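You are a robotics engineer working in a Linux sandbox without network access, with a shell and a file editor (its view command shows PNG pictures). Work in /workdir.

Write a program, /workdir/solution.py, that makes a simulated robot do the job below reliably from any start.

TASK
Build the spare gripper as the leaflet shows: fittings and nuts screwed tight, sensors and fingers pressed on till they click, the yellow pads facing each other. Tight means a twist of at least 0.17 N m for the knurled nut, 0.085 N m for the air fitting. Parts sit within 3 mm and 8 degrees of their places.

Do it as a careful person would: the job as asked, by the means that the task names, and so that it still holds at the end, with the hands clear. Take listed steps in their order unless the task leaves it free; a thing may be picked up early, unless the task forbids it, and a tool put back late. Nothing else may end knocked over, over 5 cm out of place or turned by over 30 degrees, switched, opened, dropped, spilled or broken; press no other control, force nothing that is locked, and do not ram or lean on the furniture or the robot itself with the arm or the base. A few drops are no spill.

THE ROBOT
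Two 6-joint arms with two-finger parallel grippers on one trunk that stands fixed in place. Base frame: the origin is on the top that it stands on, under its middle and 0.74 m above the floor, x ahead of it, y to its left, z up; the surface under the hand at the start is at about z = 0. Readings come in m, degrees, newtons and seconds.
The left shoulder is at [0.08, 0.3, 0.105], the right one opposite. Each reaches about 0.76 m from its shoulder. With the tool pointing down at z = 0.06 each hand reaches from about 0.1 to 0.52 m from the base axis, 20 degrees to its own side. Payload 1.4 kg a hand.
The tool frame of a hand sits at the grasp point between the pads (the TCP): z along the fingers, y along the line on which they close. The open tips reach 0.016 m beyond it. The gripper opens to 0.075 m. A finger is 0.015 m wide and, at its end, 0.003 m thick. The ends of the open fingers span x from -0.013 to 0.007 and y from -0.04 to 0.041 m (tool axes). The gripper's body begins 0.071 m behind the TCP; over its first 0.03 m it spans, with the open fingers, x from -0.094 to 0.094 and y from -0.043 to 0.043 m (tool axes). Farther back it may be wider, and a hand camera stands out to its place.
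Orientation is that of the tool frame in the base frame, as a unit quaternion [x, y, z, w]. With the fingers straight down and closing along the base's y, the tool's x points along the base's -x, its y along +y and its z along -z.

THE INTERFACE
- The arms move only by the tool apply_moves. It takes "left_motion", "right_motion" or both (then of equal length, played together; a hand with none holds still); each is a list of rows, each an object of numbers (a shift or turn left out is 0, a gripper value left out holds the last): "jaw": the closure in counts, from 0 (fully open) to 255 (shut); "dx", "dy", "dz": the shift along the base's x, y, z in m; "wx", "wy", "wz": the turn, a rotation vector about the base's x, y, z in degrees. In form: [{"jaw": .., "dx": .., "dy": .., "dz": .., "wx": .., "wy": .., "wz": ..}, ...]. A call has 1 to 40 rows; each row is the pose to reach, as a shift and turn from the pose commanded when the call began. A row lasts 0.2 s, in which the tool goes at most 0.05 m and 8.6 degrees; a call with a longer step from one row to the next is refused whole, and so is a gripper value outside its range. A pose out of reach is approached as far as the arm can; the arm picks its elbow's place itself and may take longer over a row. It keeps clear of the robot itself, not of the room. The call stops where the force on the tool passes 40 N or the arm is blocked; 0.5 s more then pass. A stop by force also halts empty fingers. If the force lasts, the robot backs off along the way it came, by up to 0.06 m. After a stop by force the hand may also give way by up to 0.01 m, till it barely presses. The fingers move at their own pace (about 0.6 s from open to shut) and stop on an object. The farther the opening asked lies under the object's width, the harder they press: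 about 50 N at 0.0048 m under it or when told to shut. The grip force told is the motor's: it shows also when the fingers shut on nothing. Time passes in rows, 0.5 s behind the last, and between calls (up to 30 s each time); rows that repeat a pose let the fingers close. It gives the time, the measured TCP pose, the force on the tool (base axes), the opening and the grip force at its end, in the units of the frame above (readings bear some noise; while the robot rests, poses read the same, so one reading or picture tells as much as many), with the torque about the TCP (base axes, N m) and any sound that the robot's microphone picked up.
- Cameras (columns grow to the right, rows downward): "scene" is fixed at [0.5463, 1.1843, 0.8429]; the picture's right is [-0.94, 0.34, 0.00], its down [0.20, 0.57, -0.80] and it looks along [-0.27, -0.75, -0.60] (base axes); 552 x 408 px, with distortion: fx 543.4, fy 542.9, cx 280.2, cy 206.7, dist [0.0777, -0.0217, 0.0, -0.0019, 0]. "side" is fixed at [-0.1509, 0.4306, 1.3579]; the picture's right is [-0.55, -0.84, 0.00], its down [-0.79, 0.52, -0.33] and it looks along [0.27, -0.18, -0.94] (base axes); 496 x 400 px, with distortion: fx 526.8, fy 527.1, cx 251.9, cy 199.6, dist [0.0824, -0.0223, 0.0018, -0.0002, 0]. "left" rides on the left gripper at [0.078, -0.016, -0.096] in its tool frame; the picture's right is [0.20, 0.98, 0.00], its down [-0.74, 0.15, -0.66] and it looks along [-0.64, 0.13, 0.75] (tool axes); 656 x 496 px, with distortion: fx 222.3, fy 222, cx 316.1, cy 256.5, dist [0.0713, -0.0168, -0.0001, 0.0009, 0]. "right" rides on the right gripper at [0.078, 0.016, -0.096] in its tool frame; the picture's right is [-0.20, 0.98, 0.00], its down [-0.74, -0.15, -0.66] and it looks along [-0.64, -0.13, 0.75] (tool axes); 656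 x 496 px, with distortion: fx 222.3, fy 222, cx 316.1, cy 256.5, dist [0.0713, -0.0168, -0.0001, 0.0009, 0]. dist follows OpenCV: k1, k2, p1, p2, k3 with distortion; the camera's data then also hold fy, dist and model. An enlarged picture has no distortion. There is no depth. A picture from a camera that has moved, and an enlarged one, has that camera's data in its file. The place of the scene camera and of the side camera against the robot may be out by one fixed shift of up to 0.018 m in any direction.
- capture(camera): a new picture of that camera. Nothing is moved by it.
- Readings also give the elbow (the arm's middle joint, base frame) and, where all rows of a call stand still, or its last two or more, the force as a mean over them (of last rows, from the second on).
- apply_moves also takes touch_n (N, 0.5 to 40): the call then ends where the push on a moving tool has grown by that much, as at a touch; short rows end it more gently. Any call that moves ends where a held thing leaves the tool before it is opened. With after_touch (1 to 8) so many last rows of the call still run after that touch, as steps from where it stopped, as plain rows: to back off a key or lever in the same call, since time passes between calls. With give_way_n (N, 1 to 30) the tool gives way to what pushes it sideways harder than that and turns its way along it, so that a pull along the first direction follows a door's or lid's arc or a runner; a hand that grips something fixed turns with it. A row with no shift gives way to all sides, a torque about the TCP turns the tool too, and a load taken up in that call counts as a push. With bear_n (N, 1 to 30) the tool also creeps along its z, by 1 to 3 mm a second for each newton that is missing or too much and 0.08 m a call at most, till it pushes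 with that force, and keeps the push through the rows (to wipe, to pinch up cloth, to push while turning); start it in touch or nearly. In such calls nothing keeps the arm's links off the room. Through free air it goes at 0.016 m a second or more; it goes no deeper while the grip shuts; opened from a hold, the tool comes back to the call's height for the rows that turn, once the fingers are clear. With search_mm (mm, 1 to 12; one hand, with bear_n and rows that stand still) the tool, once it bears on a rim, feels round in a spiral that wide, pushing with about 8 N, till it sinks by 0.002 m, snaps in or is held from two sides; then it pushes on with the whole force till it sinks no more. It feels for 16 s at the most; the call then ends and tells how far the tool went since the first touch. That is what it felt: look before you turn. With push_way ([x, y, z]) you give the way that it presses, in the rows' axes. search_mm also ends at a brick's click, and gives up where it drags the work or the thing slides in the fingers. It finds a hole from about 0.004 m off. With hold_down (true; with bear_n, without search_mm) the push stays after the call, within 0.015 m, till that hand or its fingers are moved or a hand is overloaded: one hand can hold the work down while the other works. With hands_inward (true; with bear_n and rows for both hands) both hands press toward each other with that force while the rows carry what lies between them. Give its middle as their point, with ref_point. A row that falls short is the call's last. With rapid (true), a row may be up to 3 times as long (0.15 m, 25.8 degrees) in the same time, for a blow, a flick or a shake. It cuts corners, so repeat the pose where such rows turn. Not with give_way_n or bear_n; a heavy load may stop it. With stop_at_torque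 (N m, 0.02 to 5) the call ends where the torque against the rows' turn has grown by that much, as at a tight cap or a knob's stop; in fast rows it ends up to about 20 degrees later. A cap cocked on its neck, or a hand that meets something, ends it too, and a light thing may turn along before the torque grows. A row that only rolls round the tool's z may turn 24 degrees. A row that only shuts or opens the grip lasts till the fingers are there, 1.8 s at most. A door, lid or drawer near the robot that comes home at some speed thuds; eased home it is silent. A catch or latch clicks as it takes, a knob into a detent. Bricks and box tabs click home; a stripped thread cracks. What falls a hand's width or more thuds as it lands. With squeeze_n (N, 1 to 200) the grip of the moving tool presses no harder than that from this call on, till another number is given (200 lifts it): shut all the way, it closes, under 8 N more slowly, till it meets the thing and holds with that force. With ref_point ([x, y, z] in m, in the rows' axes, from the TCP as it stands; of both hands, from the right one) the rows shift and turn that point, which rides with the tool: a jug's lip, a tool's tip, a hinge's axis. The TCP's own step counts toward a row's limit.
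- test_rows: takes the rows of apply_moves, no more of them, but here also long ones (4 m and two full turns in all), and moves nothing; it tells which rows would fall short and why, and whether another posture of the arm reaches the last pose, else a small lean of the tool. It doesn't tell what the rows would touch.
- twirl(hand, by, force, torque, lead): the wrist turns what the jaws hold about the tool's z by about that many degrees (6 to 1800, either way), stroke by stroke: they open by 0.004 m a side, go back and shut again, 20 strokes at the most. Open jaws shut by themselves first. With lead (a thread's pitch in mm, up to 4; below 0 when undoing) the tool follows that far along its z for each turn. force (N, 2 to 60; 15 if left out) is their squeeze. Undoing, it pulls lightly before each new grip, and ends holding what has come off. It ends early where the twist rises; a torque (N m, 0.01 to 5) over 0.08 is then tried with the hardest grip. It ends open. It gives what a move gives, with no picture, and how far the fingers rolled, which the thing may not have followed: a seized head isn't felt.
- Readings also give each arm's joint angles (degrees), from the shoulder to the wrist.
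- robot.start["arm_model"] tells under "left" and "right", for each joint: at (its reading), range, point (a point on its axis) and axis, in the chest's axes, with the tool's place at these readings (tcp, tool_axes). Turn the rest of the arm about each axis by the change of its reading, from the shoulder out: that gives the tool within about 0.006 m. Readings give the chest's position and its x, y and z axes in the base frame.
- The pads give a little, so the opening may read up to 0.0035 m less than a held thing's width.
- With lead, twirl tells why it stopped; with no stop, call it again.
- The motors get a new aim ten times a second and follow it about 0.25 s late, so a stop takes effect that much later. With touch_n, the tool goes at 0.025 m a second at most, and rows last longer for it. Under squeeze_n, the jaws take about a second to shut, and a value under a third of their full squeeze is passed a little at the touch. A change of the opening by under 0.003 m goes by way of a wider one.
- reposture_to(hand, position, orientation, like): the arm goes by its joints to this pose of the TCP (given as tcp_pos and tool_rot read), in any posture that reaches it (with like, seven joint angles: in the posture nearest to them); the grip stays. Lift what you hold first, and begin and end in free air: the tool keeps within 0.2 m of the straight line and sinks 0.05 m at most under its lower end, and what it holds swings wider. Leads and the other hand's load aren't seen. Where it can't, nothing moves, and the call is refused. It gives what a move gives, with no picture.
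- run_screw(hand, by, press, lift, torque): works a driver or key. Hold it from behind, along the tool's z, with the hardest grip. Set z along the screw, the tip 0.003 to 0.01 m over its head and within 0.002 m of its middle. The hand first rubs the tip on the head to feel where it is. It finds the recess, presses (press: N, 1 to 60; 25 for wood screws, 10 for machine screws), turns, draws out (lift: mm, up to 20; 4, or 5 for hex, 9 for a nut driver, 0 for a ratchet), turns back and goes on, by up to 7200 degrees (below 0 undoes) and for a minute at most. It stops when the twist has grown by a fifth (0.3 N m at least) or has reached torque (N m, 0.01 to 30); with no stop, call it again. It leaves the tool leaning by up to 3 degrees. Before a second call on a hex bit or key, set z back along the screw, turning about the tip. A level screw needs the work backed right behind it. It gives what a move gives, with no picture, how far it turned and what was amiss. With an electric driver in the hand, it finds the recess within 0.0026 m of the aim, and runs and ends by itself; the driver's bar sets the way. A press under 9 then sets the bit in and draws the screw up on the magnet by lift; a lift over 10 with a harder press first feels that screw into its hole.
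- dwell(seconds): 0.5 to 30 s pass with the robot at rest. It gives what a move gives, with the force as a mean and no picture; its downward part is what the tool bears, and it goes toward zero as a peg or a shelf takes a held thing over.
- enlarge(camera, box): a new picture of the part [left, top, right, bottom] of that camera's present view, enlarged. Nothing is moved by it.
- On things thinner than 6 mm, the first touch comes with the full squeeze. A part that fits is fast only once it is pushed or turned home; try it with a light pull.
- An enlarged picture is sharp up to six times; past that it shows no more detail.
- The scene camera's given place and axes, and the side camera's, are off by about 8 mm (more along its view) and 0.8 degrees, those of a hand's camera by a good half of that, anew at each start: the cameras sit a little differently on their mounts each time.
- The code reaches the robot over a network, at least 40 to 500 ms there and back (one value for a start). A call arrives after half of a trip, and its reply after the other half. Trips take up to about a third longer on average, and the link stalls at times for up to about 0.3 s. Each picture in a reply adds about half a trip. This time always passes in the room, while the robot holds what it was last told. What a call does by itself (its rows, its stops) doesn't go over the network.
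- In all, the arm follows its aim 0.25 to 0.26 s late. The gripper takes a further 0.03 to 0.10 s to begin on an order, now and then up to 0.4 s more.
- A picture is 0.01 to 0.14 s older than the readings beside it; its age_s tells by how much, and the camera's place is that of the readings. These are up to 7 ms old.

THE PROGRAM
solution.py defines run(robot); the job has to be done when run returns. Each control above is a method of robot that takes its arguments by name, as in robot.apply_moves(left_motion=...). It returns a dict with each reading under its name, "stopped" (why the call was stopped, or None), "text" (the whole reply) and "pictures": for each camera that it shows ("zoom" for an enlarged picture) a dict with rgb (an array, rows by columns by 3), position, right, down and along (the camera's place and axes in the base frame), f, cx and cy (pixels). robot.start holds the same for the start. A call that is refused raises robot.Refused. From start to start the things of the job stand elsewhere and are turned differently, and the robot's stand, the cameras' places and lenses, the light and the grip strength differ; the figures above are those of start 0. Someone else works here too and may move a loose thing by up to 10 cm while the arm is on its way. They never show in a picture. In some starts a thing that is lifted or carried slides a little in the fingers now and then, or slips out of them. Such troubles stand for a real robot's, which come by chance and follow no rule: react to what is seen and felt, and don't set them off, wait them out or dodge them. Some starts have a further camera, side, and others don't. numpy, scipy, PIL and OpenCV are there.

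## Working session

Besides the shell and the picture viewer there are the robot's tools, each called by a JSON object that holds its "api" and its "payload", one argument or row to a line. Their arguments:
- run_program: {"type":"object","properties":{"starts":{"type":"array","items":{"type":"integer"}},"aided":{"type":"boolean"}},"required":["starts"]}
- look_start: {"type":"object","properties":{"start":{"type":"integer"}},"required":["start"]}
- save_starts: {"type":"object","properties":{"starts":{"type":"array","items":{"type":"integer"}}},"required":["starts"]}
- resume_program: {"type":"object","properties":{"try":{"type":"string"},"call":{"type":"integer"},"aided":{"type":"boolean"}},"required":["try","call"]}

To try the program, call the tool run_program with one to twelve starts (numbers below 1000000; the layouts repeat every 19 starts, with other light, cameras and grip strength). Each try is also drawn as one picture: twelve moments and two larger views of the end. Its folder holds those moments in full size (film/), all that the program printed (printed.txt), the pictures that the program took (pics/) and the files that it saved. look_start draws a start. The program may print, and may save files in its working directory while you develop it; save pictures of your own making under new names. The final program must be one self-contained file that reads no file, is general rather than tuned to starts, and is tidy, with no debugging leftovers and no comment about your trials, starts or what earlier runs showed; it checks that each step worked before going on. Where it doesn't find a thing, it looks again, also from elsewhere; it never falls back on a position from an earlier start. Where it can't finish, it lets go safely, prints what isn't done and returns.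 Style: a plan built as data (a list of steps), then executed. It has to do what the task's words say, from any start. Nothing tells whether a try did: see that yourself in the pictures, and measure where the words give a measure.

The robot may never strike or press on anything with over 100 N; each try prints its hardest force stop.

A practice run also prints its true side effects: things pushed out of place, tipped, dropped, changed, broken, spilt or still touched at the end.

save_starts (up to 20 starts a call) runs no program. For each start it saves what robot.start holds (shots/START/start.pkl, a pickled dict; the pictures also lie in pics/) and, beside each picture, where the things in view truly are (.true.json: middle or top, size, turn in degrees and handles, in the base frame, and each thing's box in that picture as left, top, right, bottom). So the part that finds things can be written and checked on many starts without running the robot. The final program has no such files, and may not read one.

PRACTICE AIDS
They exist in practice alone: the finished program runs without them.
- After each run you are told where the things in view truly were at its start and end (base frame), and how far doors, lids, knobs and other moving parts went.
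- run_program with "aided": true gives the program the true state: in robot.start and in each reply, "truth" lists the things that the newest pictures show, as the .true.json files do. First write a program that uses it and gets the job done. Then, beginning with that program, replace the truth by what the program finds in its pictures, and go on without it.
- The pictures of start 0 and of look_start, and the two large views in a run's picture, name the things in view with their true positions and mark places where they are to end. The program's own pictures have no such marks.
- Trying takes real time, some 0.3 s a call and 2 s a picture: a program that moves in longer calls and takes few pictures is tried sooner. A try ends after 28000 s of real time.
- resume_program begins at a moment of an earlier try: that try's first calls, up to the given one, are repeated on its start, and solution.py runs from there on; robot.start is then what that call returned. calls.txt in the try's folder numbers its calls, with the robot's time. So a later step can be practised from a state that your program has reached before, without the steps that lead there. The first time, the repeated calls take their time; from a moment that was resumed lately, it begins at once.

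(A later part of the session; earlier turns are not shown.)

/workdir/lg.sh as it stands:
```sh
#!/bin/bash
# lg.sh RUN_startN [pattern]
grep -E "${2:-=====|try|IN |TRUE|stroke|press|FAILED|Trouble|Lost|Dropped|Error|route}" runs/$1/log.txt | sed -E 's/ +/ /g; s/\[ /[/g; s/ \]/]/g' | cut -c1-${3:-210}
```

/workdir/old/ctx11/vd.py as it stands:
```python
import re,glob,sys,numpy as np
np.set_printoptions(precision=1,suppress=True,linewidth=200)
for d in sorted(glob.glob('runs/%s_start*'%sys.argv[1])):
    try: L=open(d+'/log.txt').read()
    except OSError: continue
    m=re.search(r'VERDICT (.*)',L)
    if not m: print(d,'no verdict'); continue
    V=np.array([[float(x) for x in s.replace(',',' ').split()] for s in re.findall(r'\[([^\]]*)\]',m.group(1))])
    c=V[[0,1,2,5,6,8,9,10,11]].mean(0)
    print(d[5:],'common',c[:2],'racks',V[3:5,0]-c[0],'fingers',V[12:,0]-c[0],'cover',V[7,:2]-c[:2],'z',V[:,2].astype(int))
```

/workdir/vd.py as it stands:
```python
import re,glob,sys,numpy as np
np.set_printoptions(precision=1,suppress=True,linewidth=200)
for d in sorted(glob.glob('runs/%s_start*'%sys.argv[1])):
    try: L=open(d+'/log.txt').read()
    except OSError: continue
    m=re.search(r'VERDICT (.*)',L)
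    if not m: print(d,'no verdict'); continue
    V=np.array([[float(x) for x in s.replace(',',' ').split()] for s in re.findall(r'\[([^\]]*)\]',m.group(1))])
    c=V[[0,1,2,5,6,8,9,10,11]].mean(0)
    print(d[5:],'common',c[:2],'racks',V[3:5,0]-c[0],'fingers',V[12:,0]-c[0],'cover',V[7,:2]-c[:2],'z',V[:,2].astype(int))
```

```bash
cd /workdir && cat find.py
```

```text
from room import *

TABLE = (-40, 640, -640, 640)
# Tool poses from which the left hand overlooks its side (x, y, z, yaw, lean); the right hand mirrors them.
SURVEY = [(360, 290, 235, 0, 20), (340, 130, 235, -25, 20), (180, 130, 185, -100, 13), (215, 170, 175, -40, 7),
          (350, 300, 190, 65, 22), (225, 330, 130, 100, 15), (235, 300, 165, 0, 5)]
GROUPS = [("housing", "cover", "holder"), ("nut", "pinion", "fitting"), ("sensor", "finger"), ("rack", "dowel")]


class Finder:
    """Finds the parts in the hand cameras' pictures."""

    def __init__(self, room):
        self.room, self.missing = room, [kind for kind in KINDS.values() for _ in range(kind.count)]
        self.misses, self.clues, self.random = [], [], np.random.default_rng(0)

    def survey(self):
        """The first look at the table."""
        views = []
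        for hand in self.room.hands:
            for index, (x, y, z, yaw, lean) in enumerate(SURVEY):
                with suppress(Blocked):
                    hand.swing([upright((x, y * hand.sign, z), yaw * hand.sign, lean)], opening=OPEN)
                if not index:
                    hand.find_camera()
                views.append(hand.look())
            hand.table = table_colour(views[-len(SURVEY):])
        self.calibrate(views)
        self.take_stock(views, TABLE)
        self.missing = [kind for kind in self.missing if kind.name != "holder"]

    def calibrate(self, views):
        """Learns the arms' errors from the parts of striking colour, which even a single view shows well."""
        marks = {}
        for names in (("cover",), ("sensor",), ("nut", "pinion"), ("fitting",)):
            found = [c for view in views for kind in map(KINDS.get, names)
                     for c in spot(kind, kind.stances[:1], [view.hand.place(view)], TABLE, marks, 3, 3.0) if c.worth > 0.55]
            for candidate in sorted(found, key=lambda c: -c.worth):
                sighting = candidate.sightings[0]
                view = sighting.view.hand.place(sighting.view)
                at = view.pose @ sighting.relative
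                apart = {part: np.linalg.norm(part.at[:2, 3] - at[:2, 3]) for part in marks}
                alike = sorted((part for part in marks if part.kind is candidate.kind), key=apart.get)
                known = next((part for part in alike if view not in marks[part] and part.learn(sighting, 20)), None)
                if known:
                    marks[known].append(view)
                elif len(alike) < candidate.kind.count and candidate.worth > 0.6 and min(apart.values(), default=99) > 25:
                    part = Part(candidate.kind, self.room.calibration)
                    part.put(at, candidate.stance)
                    part.learn(sighting)
                    marks[part] = [view]

    def take_stock(self, views, area, dropped=None):
        """Adds the missing parts that the views show: those that clearly stand upright, then those that a close look bears out."""
        for sure in (True, False):
            for names in GROUPS:
                looks = 8
                for candidate in self.candidates(views, area, names, dropped, sure):
                    if candidate.kind not in self.missing or any(map(candidate.clashes, self.room.parts)):
                        continue
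                    if candidate.worth > 0.6:
                        self.add(candidate)
                    elif not sure and looks and candidate.worth > 0.3:
                        looks -= 1
                        self.inspect(candidate)
            self.room.clutter.carve([view.hand.place(view) for view in views], self.room.parts)

    def candidates(self, views, area, names, dropped, upright):
        """The guesses at missing parts of some kinds, the best first."""
        for view in views:
            view.hand.place(view)
        found = [candidate for kind in dict.fromkeys(self.missing) if kind.name in names
                 for candidate in spot(kind, kind.stances[:1] if upright and kind is not dropped else kind.stances, views, area,
                                       self.room.parts, self.missing.count(kind) + (18 if kind.name == "dowel" else 3))]
        for candidate in found:
            candidate.worth -= 0.12 * (candidate.stance is not candidate.kind.stances[0] and candidate.kind is not dropped)
            candidate.worth -= 0.15 * self.missed(candidate)
        return sorted(found, key=lambda candidate: -candidate.worth)

    def missed(self, candidate):
        """How often a part of this kind was looked for in vain at this place."""
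        return sum(kind is candidate.kind and np.linalg.norm(place[:2] - candidate.middle[:2]) < 12 for kind, place in self.misses)

    def inspect(self, candidate):
        """Takes a close look at a doubtful candidate from a safe distance, and adds the part if it is there."""
        kind, (x, y, _) = candidate.kind, candidate.middle
        points = carry(candidate.at, kind.shape.points[::len(kind.shape.points) // 12])
        options = sorted(self.vantages(), key=lambda option: -self.shown(*option, points, 70 + kind.reach).sum())
        hand = next((hand for hand, tool in options[:3] if self.visit(hand, tool)), None)
        if hand:
            view, span = hand.look(candidate.middle, 2.6 * kind.reach + 45), kind.reach
            guesses = [candidate] + spot(kind, kind.stances, [view], (x - span, x + span, y - span, y + span), self.room.parts, 3)
            best = max((guess.prove(view) for guess in guesses), key=attrgetter("worth"))
            note("inspect", view, kind.shape, best.at, best.sightings[0].match, screens=[([k for k, v in SHAPES.items() if v is s], a) for s, a, _ in candidate.screens], stance=kind.stances.index(best.stance), guess=candidate.at, table=hand.table, truth=ROBOT.truths[0])
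            say("inspect", kind.name, kind.stances.index(candidate.stance), (round(x), round(y)), "->", kind.stances.index(best.stance), best.middle, "proof", round(best.worth, 2), true_gap(best))
            if best.worth > 0.57 and not any(map(best.clashes, self.room.parts)):
                return self.add(best)
        self.misses.append((kind, np.array([x, y])))

    def add(self, candidate):
        room = self.room
        part = Part(candidate.kind, room.calibration, candidate.worth)
        part.put(candidate.at, candidate.stance, (6, 6, 10))
        for sighting in candidate.sightings:
            if sighting.worth > 0.5 and sighting.seen > 0.7:
                part.learn(sighting, 20)
        room.parts.append(part)
        self.missing.remove(part.kind)
        say("found", part.kind.name, part.kind.stances.index(part.stance), part.middle, round(yaw_of(part.at)), round(part.worth, 2), true_gap(part))
        if part.stance is KINDS["cover"].stances[0] and not room.all(REST.name):
            rest = Part(REST, room.calibration)
            rest.put(part.at, REST.stances[0], (0, 0, 0))
            room.parts.append(rest)

    def forget(self, part, place):
        """Counts a part as missing near a place; what was taken for it is clutter till the table is seen there."""
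        self.missing.append(part.kind)
        self.clues.append((part.kind, place, part not in self.room.parts))
        if part in self.room.parts:
            self.room.parts.remove(part)
            self.room.clutter.heights[self.room.clutter.under(part)] = 30
            self.misses.append((part.kind, part.middle))

    def require(self, *names):
        """Makes sure that the lost parts are found again, and that a part of each of these kinds is known."""
        while self.clues:
            if self.clues[0][0] in self.missing:
                self.search(*self.clues[0])
            self.clues.pop(0)
        for name in names:
            if not self.room.all(name):
                self.search(next(kind for kind in self.missing if kind.name == name))

    def search(self, kind, near=None, dropped=False):
        """Looks for a missing part from new places: round a point if one is given, then all over the table."""
        rounds = [] if near is None else [(near[0] + np.array([-r, r]), near[1] + np.array([-r, r]), count)
                                          for r, count in ((125, 4), (230, 7))]
        before = self.missing.count(kind)
        for xs, ys, count in rounds + [(TABLE[:2], TABLE[2:], 14)] * 3:
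            area = (*np.clip(xs, *TABLE[:2]), *np.clip(ys, *TABLE[2:]))
            self.take_stock(self.overlook(area, count), area, kind if dropped else None)
            if self.missing.count(kind) < before:
                return
        raise Hopeless(f"the {kind.name} can't be found")

    def vantages(self):
        """Hands and tool poses all over the table that are well clear of everything."""
        options = []
        for hand in self.room.hands:
            polars = self.random.uniform((-120, 110, 90, -35, 0, -105), (120, 480, 240, 0, 0, 105), (1200, 6))
            tools = np.array([hand.chain.tool(polar) for polar in polars])
            tools = tools[hand.margin(tools) > 4]
            options += [(hand, tool) for tool in tools[np.minimum(*self.room.clearance(hand, tools, OPEN)) > 30]]
        return options

    def shown(self, hand, tool, points, enough):
        """How well a hand's camera would show each point (0 to 1); nearer than enough is no better."""
        hand.lens.pose = tool @ hand.mount()
        eye, pixels = hand.lens.pose[:3, 3], hand.lens.project(points)
        shown = ((pixels > np.add(WIDE[:2], 25)) & (pixels < np.subtract(WIDE[2:], 25))).all(1)
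        for shape, at, reach in [(claw_shape(OPEN), tool, np.inf)] + [(p.shape, p.at, p.kind.reach + 30) for p in self.large()]:
            close = shown & (np.linalg.norm(points - at[:3, 3], axis=1) < reach)
            if close.any():
                shown[close] = ~shape.hides(carry(inv(at), eye), carry(inv(at), points[close]), 3)
        return shown * np.minimum(enough / np.linalg.norm(points - eye, axis=1), 1) ** 2

    def large(self):
        return [part for part in self.room.parts if part.kind.name in GROUPS[0]]

    def visit(self, hand, tool):
        """Takes a hand to a pose for a look; tells whether it got there."""
        with suppress(Blocked):
            self.room.park(self.room.other(hand))
            self.room.travel(hand, tool, None if hand.hold else OPEN)
            return True

    def overlook(self, area, count):
        """Views that together show an area well, each part of it from several sides, and most of all the nooks."""
        cells = np.mgrid[area[0]:area[1]:16, area[2]:area[3]:16, 12:13].reshape(3, -1).T.astype(float)
        need = 1.0 * (self.room.clutter.distance(cells + 60 * Z) > 0) + 0.3
        for part in self.large():
            need += 6 * (part.shape.distance(carry(inv(part.at), cells)) < 25)
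        options, chosen = [(hand, tool, self.shown(hand, tool, cells, 250)) for hand, tool in self.vantages()], []
        for _ in range(count):
            apart = lambda tool: min([np.linalg.norm(tool[:3, 3] - other[:3, 3]) for _, other in chosen] + [110])
            hand, tool, shown = max(options, key=lambda option: option[2] @ need * apart(option[1]))
            chosen.append((hand, tool))
            need = need * (1 - 0.7 * shown)
        chosen.sort(key=lambda choice: (choice[0].sign, choice[0].chain.polar(choice[1])[0]))
        views = [hand.look() for hand, tool in chosen if self.visit(hand, tool)]
        for view in views: note("over", view, more=[], n=id(view))
        return views
```

```bash
cd /workdir && ls runs | tail -15; ./lg.sh 031_start159 'found|inspect|TROUBLE|FAILED|=====' 170 | tail -70; python3 vd.py 031
```

```text
030_start149
030_start150
030_start151
031_start153
031_start154
031_start156
031_start158
031_start159
031_start160
031_start161
031_start162
031_start164
031_start165
031_start167
031_start168
[38 52s] found holder 0 [352.14 -21.69 13.] 90 0.77 
[38 52s] found housing 0 [302.74 170.38 34.98] 9 0.64 true [0.3 1.6] yaw 9.0 tilt 0
[38 52s] found cover 0 [373.37 371.9 16.] 123 0.63 true [0.6 1.1] yaw -57.0 tilt 0
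[38 52s] found nut 0 [258.43 9.5 8.9] 0 0.71 true [0.6 1.5] yaw -125.0 tilt 0
[38 52s] found nut 0 [156.44 84.4 8.9] 0 0.7 true [0.6 2.6] yaw 111.0 tilt 0
[38 52s] found pinion 0 [176.34 266.85 13.] 0 0.67 true [1.7 2.2] yaw 168.0 tilt 0
[38 52s] found fitting 0 [139.83 -10.09 18.65] -5 0.64 true [0.2 2.1] yaw 55.0 tilt 0
[38 52s] found finger 0 [143.59 413.09 34.] 138 0.71 true [1.4 0.9] yaw 139.0 tilt 0
[38 52s] found sensor 0 [368.29 -114.85 23.75] 0 0.68 true [-0.3 0.8] yaw 122.0 tilt 0
[38 52s] found finger 0 [424.39 558.15 34.] -127 0.67 true [-0.4 -3.1] yaw -133.0 tilt 0
[38 52s] found sensor 0 [207.8 -64.99 23.75] 0 0.65 true [-0.8 1.] yaw 173.0 tilt 0
[38 52s] found rack 0 [334.65 522.48 18.] 149 0.66 true [0.4 -1.5] yaw 149.0 tilt 0
[38 52s] found dowel 0 [424.8 -44.72 14.] 0 0.63 true [1.2 1.7] yaw -70.0 tilt 0
[40 86s] inspect fitting 0 (473, -78) -> 0 [474.38 -78.01 16.69] proof 0.7 true [0.6 1.] yaw 28.0 tilt 0
[40 86s] found fitting 0 [474.27 -79.42 18.65] 28 0.7 true [0.7 2.4] yaw 28.0 tilt 0
[42 101s] inspect dowel 0 (194, 11) -> 0 [193.54 11.98 14.26] proof 0.78 true [0.5 0.] yaw -30.0 tilt 0
[42 101s] found dowel 0 [193.41 12.31 14.] 0 0.78 true [0.6 -0.3] yaw -30.0 tilt 0
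[45 114s] inspect rack 0 (56, -211) -> 0 [60.59 -210.84 16.48] proof 0.41 true [-35.6 654.8] yaw 54.0 tilt 0
[47 122s] inspect rack 0 (70, 204) -> 0 [64.82 201.1 18.17] proof 0.31 true [-39.8 242.9] yaw 54.0 tilt 0
[47 122s] ===== first air fitting cpu 68
[142 257s] ===== second air fitting cpu 76
[225 385s] ===== pinion cpu 82
[254 420s] ===== first toothed jaw cpu 85
[292 463s] ===== second toothed jaw cpu 89
[325 550s] inspect rack 0 (467, 1) -> 0 [477.82 0.1 18.62] proof 0.49 true [-183.8 154.9] yaw 7.0 tilt 0
[354 637s] inspect rack 2 (488, 316) -> 2 [486.17 318.21 5.6] proof 0.35 true [-151.2 202.8] yaw 149.0 tilt 0
[382 719s] inspect rack 0 (46, 202) -> 0 [46.87 203.71 15.05] proof 0.42 true [-21.9 240.3] yaw 54.0 tilt 0
[382 719s] FAILED the rack can't be found ['steps:2226', 'carry_out:2128', 'mount:2101', 'fetch:1895', 'require:1477', 'search:1489']
031_start153 common [0.4 0. ] racks [0.1 0.9] fingers [0.9 0.2] cover [ 0.5 -0.5] z [0 0 0 0 0 0 0 0 0 0 0 0 0 0]
031_start154 common [-15.6   3.4] racks [16.4 14.6] fingers [17.2 14.1] cover [16.3 -4.7] z [0 0 0 0 0 0 0 0 0 0 0 0 0 0]
031_start156 common [0.3 0.3] racks [1.1 0.4] fingers [1.1 0.2] cover [-0.8  0.2] z [0 0 0 0 0 0 0 0 0 0 0 0 0 0]
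031_start158 common [-0.2 -0.6] racks [0.9 0.5] fingers [ 1.2 -0.7] cover [ 1.2 -0.9] z [0 0 0 0 0 0 0 0 0 0 0 0 0 0]
runs/031_start159 no verdict
031_start160 common [-0.1  0.1] racks [-0.2 -0.8] fingers [ 0.7 -1.7] cover [ 0.8 -0.7] z [0 0 0 0 0 0 0 0 0 0 0 0 0 0]
031_start161 common [-0.2  0.3] racks [-0.1 -0.2] fingers [ 0.7 -1. ] cover [-1.2  0.1] z [0 0 0 0 0 0 0 0 0 0 0 0 0 0]
031_start162 common [-0.6  0. ] racks [-0.8 -0.8] fingers [ 0.2 -1.1] cover [-0.5  0.3] z [0 0 0 0 0 0 0 0 0 0 0 0 0 0]
031_start164 common [ 0.3 -0.4] racks [-0.9 -0.1] fingers [-0.5 -0.3] cover [-1. -0.] z [0 0 0 0 0 0 0 0 0 0 0 0 0 0]
031_start165 common [-0.2 -0.4] racks [-0.6  0.1] fingers [-0.1 -0.4] cover [-0.4 -1.3] z [0 0 0 0 0 0 0 0 0 0 0 0 0 0]
031_start167 common [-0.2 -0.7] racks [ 0.  -0.6] fingers [ 0.  -1.4] cover [-0.3  1.3] z [0 0 0 0 0 0 0 0 0 0 0 0 0 0]
031_start168 common [0.  0.3] racks [0. 0.] fingers [ 0.1 -0.1] cover [0.  0.2] z [0 0 0 0 0 0 0 0 0 0 0 0 0 0]
```

```bash
cd /workdir && cat sight.py; cat t65.py; cat off.py; cat debug.py
```

```text
from shapes import *

# Log colour against the table's (green, red over green, blue over green), and the spread of each.
PAINTS = {"table": ((-0.03, 0, 0), (0.13, 0.035, 0.035)), "shade": ((-0.3, 0, 0), (0.3, 0.035, 0.035)),
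          "grey": ((-0.1, 0.13, -0.12), (0.45, 0.04, 0.04)), "slate": ((-0.85, 0.12, -0.08), (0.3, 0.04, 0.04)),
          "mirror": ((-0.3, 0.03, -0.04), (0.5, 0.08, 0.07)), "black": ((-2.8, 0.1, -0.07), (0.7, 0.2, 0.2)),
          "orange": ((-0.55, 1.02, -1.7), (0.4, 0.12, 0.5)), "yellow": ((0.1, 0.24, -2.3), (0.45, 0.08, 0.7)),
          "brass": ((-0.65, 0.37, -1.2), (0.65, 0.09, 0.42)), "blue": ((0, -0.27, 0.3), (0.35, 0.1, 0.08)),
          "coal": ((-1.5, 0.08, -0.06), (0.35, 0.07, 0.07))}
COATS = {"bare": ("table", "shade"), "grey": ("grey", "slate"), "slate": ("slate", "coal"),
         "black": ("black", "coal", "slate"), **{name: (name,) for name in ("orange", "yellow", "brass", "blue")}}


def chroma(rgb):
    tones = np.log(cv2.GaussianBlur(rgb.astype(np.float32), (0, 0), 1.0) + 4)
    return tones - tones[..., 1:2] * np.float32((1, 0, 1))


def pixel_grid(view, step):
    return np.mgrid[step // 2:view.rgb.shape[0]:step, step // 2:view.rgb.shape[1]:step][::-1].reshape(2, -1).T


def silhouette(view, shape, at, canvas=None, values=None):
    """Draws the solids of a shape, the nearest last, each with its paint's value. Steel mirrors but on its top."""
    canvas = np.zeros(view.rgb.shape[:2], np.uint8) if canvas is None else canvas
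    solids = [(carry(at, corners), coat) for corners, _, coat in shape.solids]
    for corners, coat in sorted(solids, key=lambda solid: -np.linalg.norm(solid[0].mean(0) - view.pose[:3, 3])):
        if ((corners - view.pose[:3, 3]) @ view.pose[:3, 2]).min() > 5:
            pixels = (view.project(corners) * 8).round().astype(np.int32)
            if values and coat == "steel":
                cv2.fillConvexPoly(canvas, cv2.convexHull(pixels), values["chrome"], shift=3)
                pixels = pixels[corners[:, 2] > corners[:, 2].max() - min(3.0, 0.5 * np.ptp(corners[:, 2]))]
            cv2.fillConvexPoly(canvas, cv2.convexHull(pixels), values[coat] if values else 1, shift=3)
    return canvas


def grown(mask, radius):
    size = 2 * int(max(radius, 1)) + 1
    return cv2.dilate(mask.astype(np.uint8), cv2.getStructuringElement(cv2.MORPH_ELLIPSE, (size, size))) > 0


def table_colour(views):
    """The commonest colour of the table in front of the robot, as one camera renders it."""
    tones = []
    for view in views:
        pixels = pixel_grid(view, 8)
        x, y, _ = view.hit(pixels).T
        tones.append(chroma(view.rgb)[tuple(pixels[(x > 60) & (x < 400) & (np.abs(y) < 400)].T[::-1])])
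    tones = np.vstack(tones)
    mode = np.median(tones, 0)
    for width in (0.15, 0.08, 0.05, 0.03, 0.03):
        mode = np.average(tones, 0, np.exp(-0.5 * (((tones - mode) / (width, 0.5, width)) ** 2).sum(1)))
    return mode


class Paints:
    """For each pixel of a view, how likely it shows each paint."""

    def __init__(self, view, table):
        red, green, blue = cv2.split((chroma(view.rgb) - table).astype(np.float32))
        self.free = ~grown(silhouette(view, *view.screens[0][:2]), 4) if view.screens else np.ones(red.shape, bool)
        weight = np.exp(-0.5 * (red ** 2 + blue ** 2) / 0.04 ** 2 - 0.5 * (green / 0.6) ** 2) * self.free
        smooth = lambda image: cv2.blur(cv2.blur(image.astype(np.float32), (41, 41)), (41, 41))
        green = green - smooth(weight * green) / (smooth(weight) + 0.01)
        odds = {name: np.exp(-0.5 * sum(((tone - m) / s) ** 2 for tone, m, s in zip((green, red, blue), mean, spread)))
                / np.prod(spread) ** 0.8 for name, (mean, spread) in PAINTS.items()}
        total = sum(odds.values()) + 0.1
        self.shares = {coat: (255 * sum(odds[name] for name in names) / total).astype(np.uint8) for coat, names in COATS.items()}
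        self.shares["steel"] = self.shares["grey"]

    def share(self, coat, window=np.s_[:]):
        return self.shares[coat][window].astype(np.float32) / 255


def likeness(view, shape, at, screens=()):
    """How well a shape's paints fill its outline, with bare table around (0 to 1), and how much of it is in view."""
    corners, eye = carry(at, shape.corners()), view.pose[:3, 3]
    if ((corners - eye) @ view.pose[:3, 2]).min() < 30:
        return 0.0, 0.0
    coats = {coat: i + 1 for i, coat in enumerate(sorted({coat for _, _, coat in shape.solids} | {"chrome"}))}
    margin, pixels = int(np.clip(4 * view.scale(at[:3, 3]), 4, 18)), view.project(corners)
    low, high = pixels.min(0) - margin, pixels.max(0) + margin
    (left, top), (right, bottom) = np.clip([low, high + 1], 0, view.rgb.shape[1::-1]).astype(int)
    if min(right - left, bottom - top) < margin:
        return 0.0, 0.0
    window = np.s_[top:bottom, left:right]
    labels, free = silhouette(view, shape, at, values=coats)[window], view.paints.free[window]
    rim = grown(labels, margin) & ~grown(labels, margin / 2)
    for other, where, _ in screens:
        outside = ~grown(silhouette(view, other, where)[window], 2)
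        rim &= outside
        if other.hides(carry(inv(where), eye), carry(inv(where), corners)).any():
            free = free & outside
    owns = {coat: (labels == label) & free for coat, label in coats.items() if coat != "chrome"}
    fills = [(view.paints.share(coat, window)[own].mean(), own.sum() ** 0.7) for coat, own in owns.items() if own.any()]
    if not fills:
        return 0.0, 0.0
    shares, weights = np.array(fills).T
    around = (view.paints.share("bare", window)[rim & free].sum() + 10) / ((rim & free).sum() + 20)
    seen = free[labels > 0].mean() * min(labels.size / np.prod(high - low), 1)
    return np.exp(np.average(np.log(shares + 0.03), weights=weights)) * (0.25 + 0.75 * around), seen


def overlay(views, coats, others, grid, size, levels):
    """For some levels, maps of some paints outside the other parts: their mean share in the views, and the share they agree on.

    grid takes a map's cells to x and y.
    """
    totals = np.zeros((len(levels), size[1], size[0], 3), np.float32)
    columns, rows = (np.arange(count, dtype=np.float32) for count in size)
    for view in views:
        known = np.zeros(view.rgb.shape[:2], np.uint8)
        for part in others:
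            silhouette(view, part.shape, part.at, known)
        free = (view.paints.free & ~grown(known, 2)).astype(np.float32)
        share = cv2.blur(sum(map(view.paints.share, coats)), (2, 2))
        key = cv2.merge([share * free, np.log(share + 0.02) * free, free])
        camera = np.c_[np.r_[np.diag(view.focal), [[0, 0]]], np.r_[view.centre, 1]] @ inv(view.pose)[:3]
        for total, level in zip(totals, levels):
            warp = np.c_[camera[:, :2], camera[:, 3] + camera[:, 2] * level] @ grid
            depth = np.add.outer(rows * np.float32(warp[2, 1]), columns * np.float32(warp[2, 0])) + np.float32(warp[2, 2])
            weight = np.where((depth > 60) & (depth < 520), 250 / depth.clip(60), 0)
            total += cv2.warpPerspective(key, warp, size, flags=cv2.INTER_LINEAR | cv2.WARP_INVERSE_MAP) * weight[..., None]
    shares, logs, weights = np.moveaxis(totals, -1, 0)
    return [dict(zip(levels, maps)) for maps in ((shares + 0.03) / (weights + 0.2), np.exp((logs - 0.2) / (weights + 0.2)))]


class Stance:
    """One way in which a kind of part rests on the table, with probe points in and around its main paints."""

    def __init__(self, shape, coats, rest, period):
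        self.shape, self.coats, self.rest = shape, coats, rest
        self.upright = rest[2, 2] > 0.9
        corners = carry(rest, np.vstack([points for points, _, paint in shape.solids if paint in coats]))
        self.size = np.ptp(corners, axis=0)[:2].max()
        self.step = max(2.0, self.size / 28)
        self.yaws = np.arange(0, period, 6.0 if self.size > 100 else 10.0 if self.size > 50 else 15.0) if period else Z[:1]
        low, high, margin = corners.min(0), corners.max(0), max(1.5 * self.step, 3.5)
        cloud = np.random.default_rng(0).uniform(low - 2 * margin, high + 2 * margin, (20000, 3))
        cloud[:, 2] = high[2] - 0.8 - 5 * np.floor((high[2] - cloud[:, 2]) / 5)
        local = carry(inv(rest), cloud)
        inner = cloud[(shape.distance(local, coats) < -0.5) & (shape.distance(local + 10 * rest[2, :3]) > 0)]
        levels, counts = np.unique(inner[:, 2], return_counts=True)
        self.levels, count = levels[np.argsort(-counts)[:3]], 15 if self.size > 100 else 8 if self.size > 30 else 4
        around = cloud[np.abs(shape.distance(local) - 1.5 * margin) < 0.5 * margin]
        sector = np.argmax((around - (low + high) / 2) / (high - low + 3 * margin) @ np.array([X, Y, -X, -Y]).T, 1)
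        self.probes = [points[np.isin(points[:, 2], self.levels)][:count * (4 if points is inner else 1)]
                       for points in [inner] + [around[sector == k] for k in range(4)]]

    def sweep(self, views, area, others, most):
        """Likely spots in an area (x, x, y, y) by paint alone: for each its score and a few poses."""
        border = int(np.linalg.norm(np.vstack(self.probes)[:, :2], axis=1).max() / self.step) + 1
        width, height = (int((area[i + 1] - area[i]) / self.step) + 1 for i in (0, 2))
        grid = np.array([[self.step, 0, area[0] - border * self.step], [0, self.step, area[2] - border * self.step], [0, 0, 1]])
        mean, agreed = overlay(views, self.coats, others, grid, (width + 2 * border, height + 2 * border), self.levels)

        def paint(maps, probes, yaw):
            cells = (probes @ turn(Z * yaw).T / self.step).round().astype(int) + border
            return sum(maps[z][y:y + height, x:x + width] for (x, y, _), z in zip(cells, probes[:, 2])) / len(probes)

        scores = np.zeros((len(self.yaws), height, width), np.float32)
        for score, yaw in zip(scores, self.yaws):
            sides = [paint(agreed, probes, yaw) for probes in self.probes[1:]]
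            score += paint(mean, self.probes[0], yaw) - 0.15 * sum(sides) - 0.4 * np.max(sides, 0)
        spots, near = [], int((0.5 * self.size + 5) / self.step)
        while len(spots) < most and scores.max() > 0.2:
            _, y, x = np.unravel_index(scores.argmax(), scores.shape)
            top, left = max(y - near, 0), max(x - near, 0)
            local, poses = scores[:, top:y + near, left:x + near], []
            spots.append((local.max(), poses))
            while len(poses) < 6 and local.max() > 0.7 * spots[-1][0]:
                j, y, x = np.unravel_index(local.argmax(), local.shape)
                poses.append(flat(area[0] + (left + x) * self.step, area[2] + (top + y) * self.step, 0, self.yaws[j]) @ self.rest)
                local[np.abs(wrap(self.yaws - self.yaws[j])) < 25] = 0
            local[:] = 0
        return spots


class Sighting:
    """A shape fitted in a view, starting from a pose; worth (0 to 1) tells how convincing it is."""

    def __init__(self, view, shape, start, spread, reach, screens=()):
        self.view, self.shape, self.screens = view, shape, screens
        self.at, self.match, certainty = fit(view, shape, start, spread, reach, view.screens + list(screens))
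        self.noise = np.linalg.inv(certainty - 0.999 * np.diag(1 / np.asarray(spread, float) ** 2))
        self.relative = inv(view.pose) @ self.at

    @cached_property
    def likeness(self):
        return likeness(self.view, self.shape, self.view.pose @ self.relative, self.screens)

    @property
    def seen(self):
        return self.likeness[1]

    @property
    def worth(self):
        return (self.match * self.likeness[0]) ** 0.5

    @property
    def proof(self):
        """The stricter measure for a close view: edges on every side and of every direction, and bare table around."""
        view, at = self.view, self.view.pose @ self.relative
        scale = view.scale(at[:3, 3])
        width = max(1.5, 0.4 * scale)
        edges = Edges(view, self.shape, at, 3 * width, view.screens + list(self.screens), 2.0 if scale > 3 else 1.0)
        if len(edges.points) < 10:
            return 0.0
        support, weakest = edges.support(at, width), []
        for vectors, period in ((edges.normals, 180), (edges.pixels - edges.pixels.mean(0), 360)):
            bearings = np.degrees(np.arctan2(vectors[:, 1], vectors[:, 0]))
            sectors = np.abs(wrap(bearings - np.arange(12)[:, None] * period / 12, period)) < period / 6
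            weakest.append(((sectors @ support + 1) / (sectors.sum(1) + 2)).min())
        own = silhouette(view, self.shape, at)
        rim = grown(own, 6 * scale) & ~grown(own, 2 * scale) & view.paints.free
        for other, where, _ in self.screens:
            rim &= ~grown(silhouette(view, other, where), 2 * scale)
        bare = (view.paints.share("bare")[rim].sum() + 10) / (rim.sum() + 20)
        return (support.mean() ** 2 * np.prod(weakest) * bare ** 2 * self.likeness[0]) ** (1 / 7)


def seek(view, shape, guess, spread, span, screens=(), spins=(0,), by="worth"):
    """The best sighting of a shape within span mm of a guess."""
    starts = [at for spin in spins
              for at in likely_places(view, shape, guess @ flat(0, 0, 0, spin), span, view.screens + list(screens))]
    return max((Sighting(view, shape, at, spread, span / 8 + 1, screens) for at in starts), key=attrgetter(by))
from off import *
import show,sys
class H_: pass
def over(d,B,pat='over*'):
    out=[]
    for f in sorted(glob.glob(f'runs/{d}/n*_{pat}.pkl')):
        v=show.loadn(f); w=View.__new__(View); w.__dict__=v.__dict__; w.hand=H_(); w.hand.table=B.room.hands[v.d['side']=='right'].table; w.screens=[(claw_shape(round(v.width)),v.tool,0.6)]; w.f=f; out.append(w)
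    return out
if __name__=='__main__':
  B=load('runs/030_start146/ck_13.pk')[1]; V=over('030_start146',B); K=KINDS['finger']; T=flat(539,423,0,-178)
  for vs in (V[:14],V[14:28],V[28:]):
    print([ (round(v.scale(T[:3,3]),1),np.round(likeness(v,K.shape,T),2).tolist()) for v in vs if likeness(v,K.shape,T)[1]>0.05])
    for sc,poses in K.stances[0].sweep(vs,TABLE,B.room.parts,8): print('  ',round(sc,2),[(p[:2,3].round().tolist(),round(yaw_of(p))) for p in poses], [round(Candidate(K,K.stances[0],p,vs,B.room.parts).worth,2) for p in poses])
    print([(c.middle.round().tolist(),round(yaw_of(c.at)),K.stances.index(c.stance),round(c.worth,2)) for c in spot(K,K.stances,vs,TABLE,B.room.parts,4)])
# offline: exec the built solution in this namespace
import os; os.environ['OMP_NUM_THREADS']='1'
exec(compile(open('/workdir/solution.py').read(),'solution.py','exec'),globals())
import glob
class _R: n=0; t=0; truth=None; truths=[[]]
ROBOT=_R(); QUIET=[True]
def say(*a):
    if not QUIET[0]: print(*a)
def note(*a,**k): pass
class Pk2(Pk):
    def persistent_id(s,o):
        if type(o).__name__=='Replay': return ('robot',)
        if isinstance(o,type) and globals().get(o.__name__) is o and o.__module__=='off': return ('cls',o.__name__)
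        return super().persistent_id(o)
def load(path): return Up(open(path,'rb')).load()
def unpack(r): return {**r,'pictures':{k:{**p,'rgb':cv2.imdecode(p['png'],1)} for k,p in r['pictures'].items()}}
class Replay:
    def __init__(s,i):
        d=pickle.load(open(sorted(glob.glob(f'/workdir/runs/*_start{i}/survey.pkl'))[-1],'rb')); s.start=unpack(d['start']); s.log=d['log']; s.i=0
    def __getattr__(s,name):
        def call(**kw):
            n,k,r=s.log[s.i]; s.i+=1; assert n==name,(n,name); return unpack(r)
        return call
def surveyed(i):
    R=Replay(i); B=Builder(R); views=[]
    for h in B.room.hands:
        for j in range(7):
            while R.log[R.i][0]=='apply_moves' and (j or R.log[R.i+1][0]=='apply_moves' and R.log[R.i+2][0]=='apply_moves'): h.take(R.apply_moves())
            if j==0:
                if R.log[R.i+1][0]=='apply_moves': h.take(R.apply_moves())
                h.aim=h.read; h.find_camera()
            views.append(h.look())
        h.table=table_colour(views[-7:]); h.reply=None
    B.finder.calibrate(views); B.finder.take_stock(views,TABLE); return B
import pickle, sys, time, copy, os
np.set_printoptions(precision=2,suppress=True,linewidth=200)
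class Counted:
    def __init__(s,robot): s.__dict__.update(robot=robot,n=0,start=robot.start,Refused=robot.Refused,t=0,truth=robot.start.get('truth'),truths=[robot.start.get('truth') or []])
    def __getattr__(s,name):
        f=getattr(s.robot,name)
        def call(**kw):
            try: r=f(**kw)
            finally: s.n+=1
            s.t=r.get('time_s',s.t)
            if r.get('truth'): s.truth=r['truth']; s.truths[1:]=[r['truth']]
            return r
        return call
SHAPES={k:v.shape for k,v in KINDS.items()}
ROBOT=None; NOTE=[0]
def say(*a): print(f'[{ROBOT.n} {ROBOT.t:.0f}s]',*a,file=open('log.txt','a'),flush=True)
def note(tag,view,shape=None,at=None,match=None,**kw):
    if ROBOT is None: return
    NOTE[0]+=1; name=f'n{ROBOT.n:04d}_{tag}'+(f'{NOTE[0]}' if tag=='over' else '')
    kind=[k for k,v in SHAPES.items() if v is shape]
    d=dict(pose=view.pose,focal=view.focal,centre=view.centre,dist=view.dist,png=cv2.imencode('.jpg',view.rgb,[1,93])[1],kind=kind[0] if kind else None,sh=None if kind or shape is None else shape.__dict__,at=at,match=match,tool=getattr(view,'tool',None),width=getattr(view,'width',None),side=getattr(getattr(view,'hand',None),'side',None),**kw)
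    pickle.dump(d,open(name+'.pkl','wb'))
def extra(reply):
    keys=('time_s','left_','right_','chest'); return ' | '.join(l for l in reply['text'].split('\n') if not l.startswith(keys) and 'joints allow' not in l)
def state(h,tag=''):
    say(tag,'p',h.tool[:3,3],'lag',gap(h.read,h.aim)[:3].round(1),'f',h.force,'tq',h.torque,f'w {h.width:.1f} g {h.squeeze:.0f}',extra(h.reply))
NAMES={'gripper housing':'housing','pinion':'pinion','gripper cover':'cover','toothed jaw':'rack','dowel pin':'dowel','gripper finger':'finger','knurled nut':'nut','air fitting':'fitting','jaw sensor':'sensor','pin holder':'holder'}
def true_things(truth=None):
    out={}
    for t in truth or ROBOT.truth:
        if t['name'] in NAMES:
            k=NAMES[t['name']]; at=flat(t['centre'][0]*1000,t['centre'][1]*1000,t['foot_top_z'][0]*1000,t['yaw'])
            out.setdefault(k,[]).append(at@flat(0,2.5,TOP) if k=='housing' else at)
    return out
class Pk(pickle.Pickler):
    def persistent_id(s,o):
        if isinstance(o,Counted): return ('robot',)
        if isinstance(o,type) and globals().get(o.__name__) is o and o.__module__ in ('<run_path>','__main__'): return ('cls',o.__name__)
        if isinstance(o,Kind) and (KINDS.get(o.name) is o or o is REST): return ('kind',o.name)
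        if isinstance(o,Stance): return next((('stance',k.name,i) for k in KINDS.values() for i,st in enumerate(k.stances) if st is o),None)
        if isinstance(o,Shape):
            for k,v in SHAPES.items():
                if v is o: return ('shape',k)
        if type(o).__name__=='function' and '<locals>' in o.__qualname__: return ('none',)
class Up(pickle.Unpickler):
    def persistent_load(s,p): return ROBOT if p[0]=='robot' else globals()[p[1]] if p[0]=='cls' else SHAPES[p[1]] if p[0]=='shape' else KINDS.get(p[1],REST) if p[0]=='kind' else KINDS[p[1]].stances[p[2]] if p[0]=='stance' else None
def checkpoint(obj,tag):
    Pk(open(f'ck_{tag}.pk','wb')).dump((ROBOT.n,obj)); say('CHECKPOINT',tag)
def restore(path):
    ROBOT.n,obj=Up(open('/workdir/runs/'+path,'rb')).load(); return obj
def begin(robot):
    global ROBOT
    ROBOT=Counted(robot); return ROBOT

import traceback
def P_(t): return flat(t['centre'][0]*1000,t['centre'][1]*1000,t['foot_top_z'][0]*1000,t['yaw'])
def true_gap(part):
    T=[t for tr in ROBOT.truths[-1:]+ROBOT.truths[:1] for t in tr if NAMES.get(t['name'])==part.kind.name]
    if not T: return ''
    t=min(T,key=lambda t:np.linalg.norm(np.multiply(t['centre'],1000)-part.middle)); return f"true {(np.multiply(t['centre'],1000)-part.middle)[:2].round(1)} yaw {t['yaw']} tilt {t['tilt']}"
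def truth_of(step):
    T=ROBOT.truth or []; H=[t for t in T if t['name']=='gripper housing']; M=[t for t in T if NAMES.get(t['name'])==step.kind]
    if not H or not M: return ''
    Hh=P_(H[0])@flat(0,2.5,TOP); t=min(M,key=lambda t:np.linalg.norm((inv(Hh)@P_(t))[:3,3]-step.site[:3,3])); r=inv(Hh)@P_(t)
    return f"TRUE {(r[:3,3]-step.site[:3,3]).round(1)} yaw {yaw_of(inv(step.site)@r):.0f} tilt {t['tilt']} H {H[0]['centre'][:2]} {H[0]['yaw']}"
```

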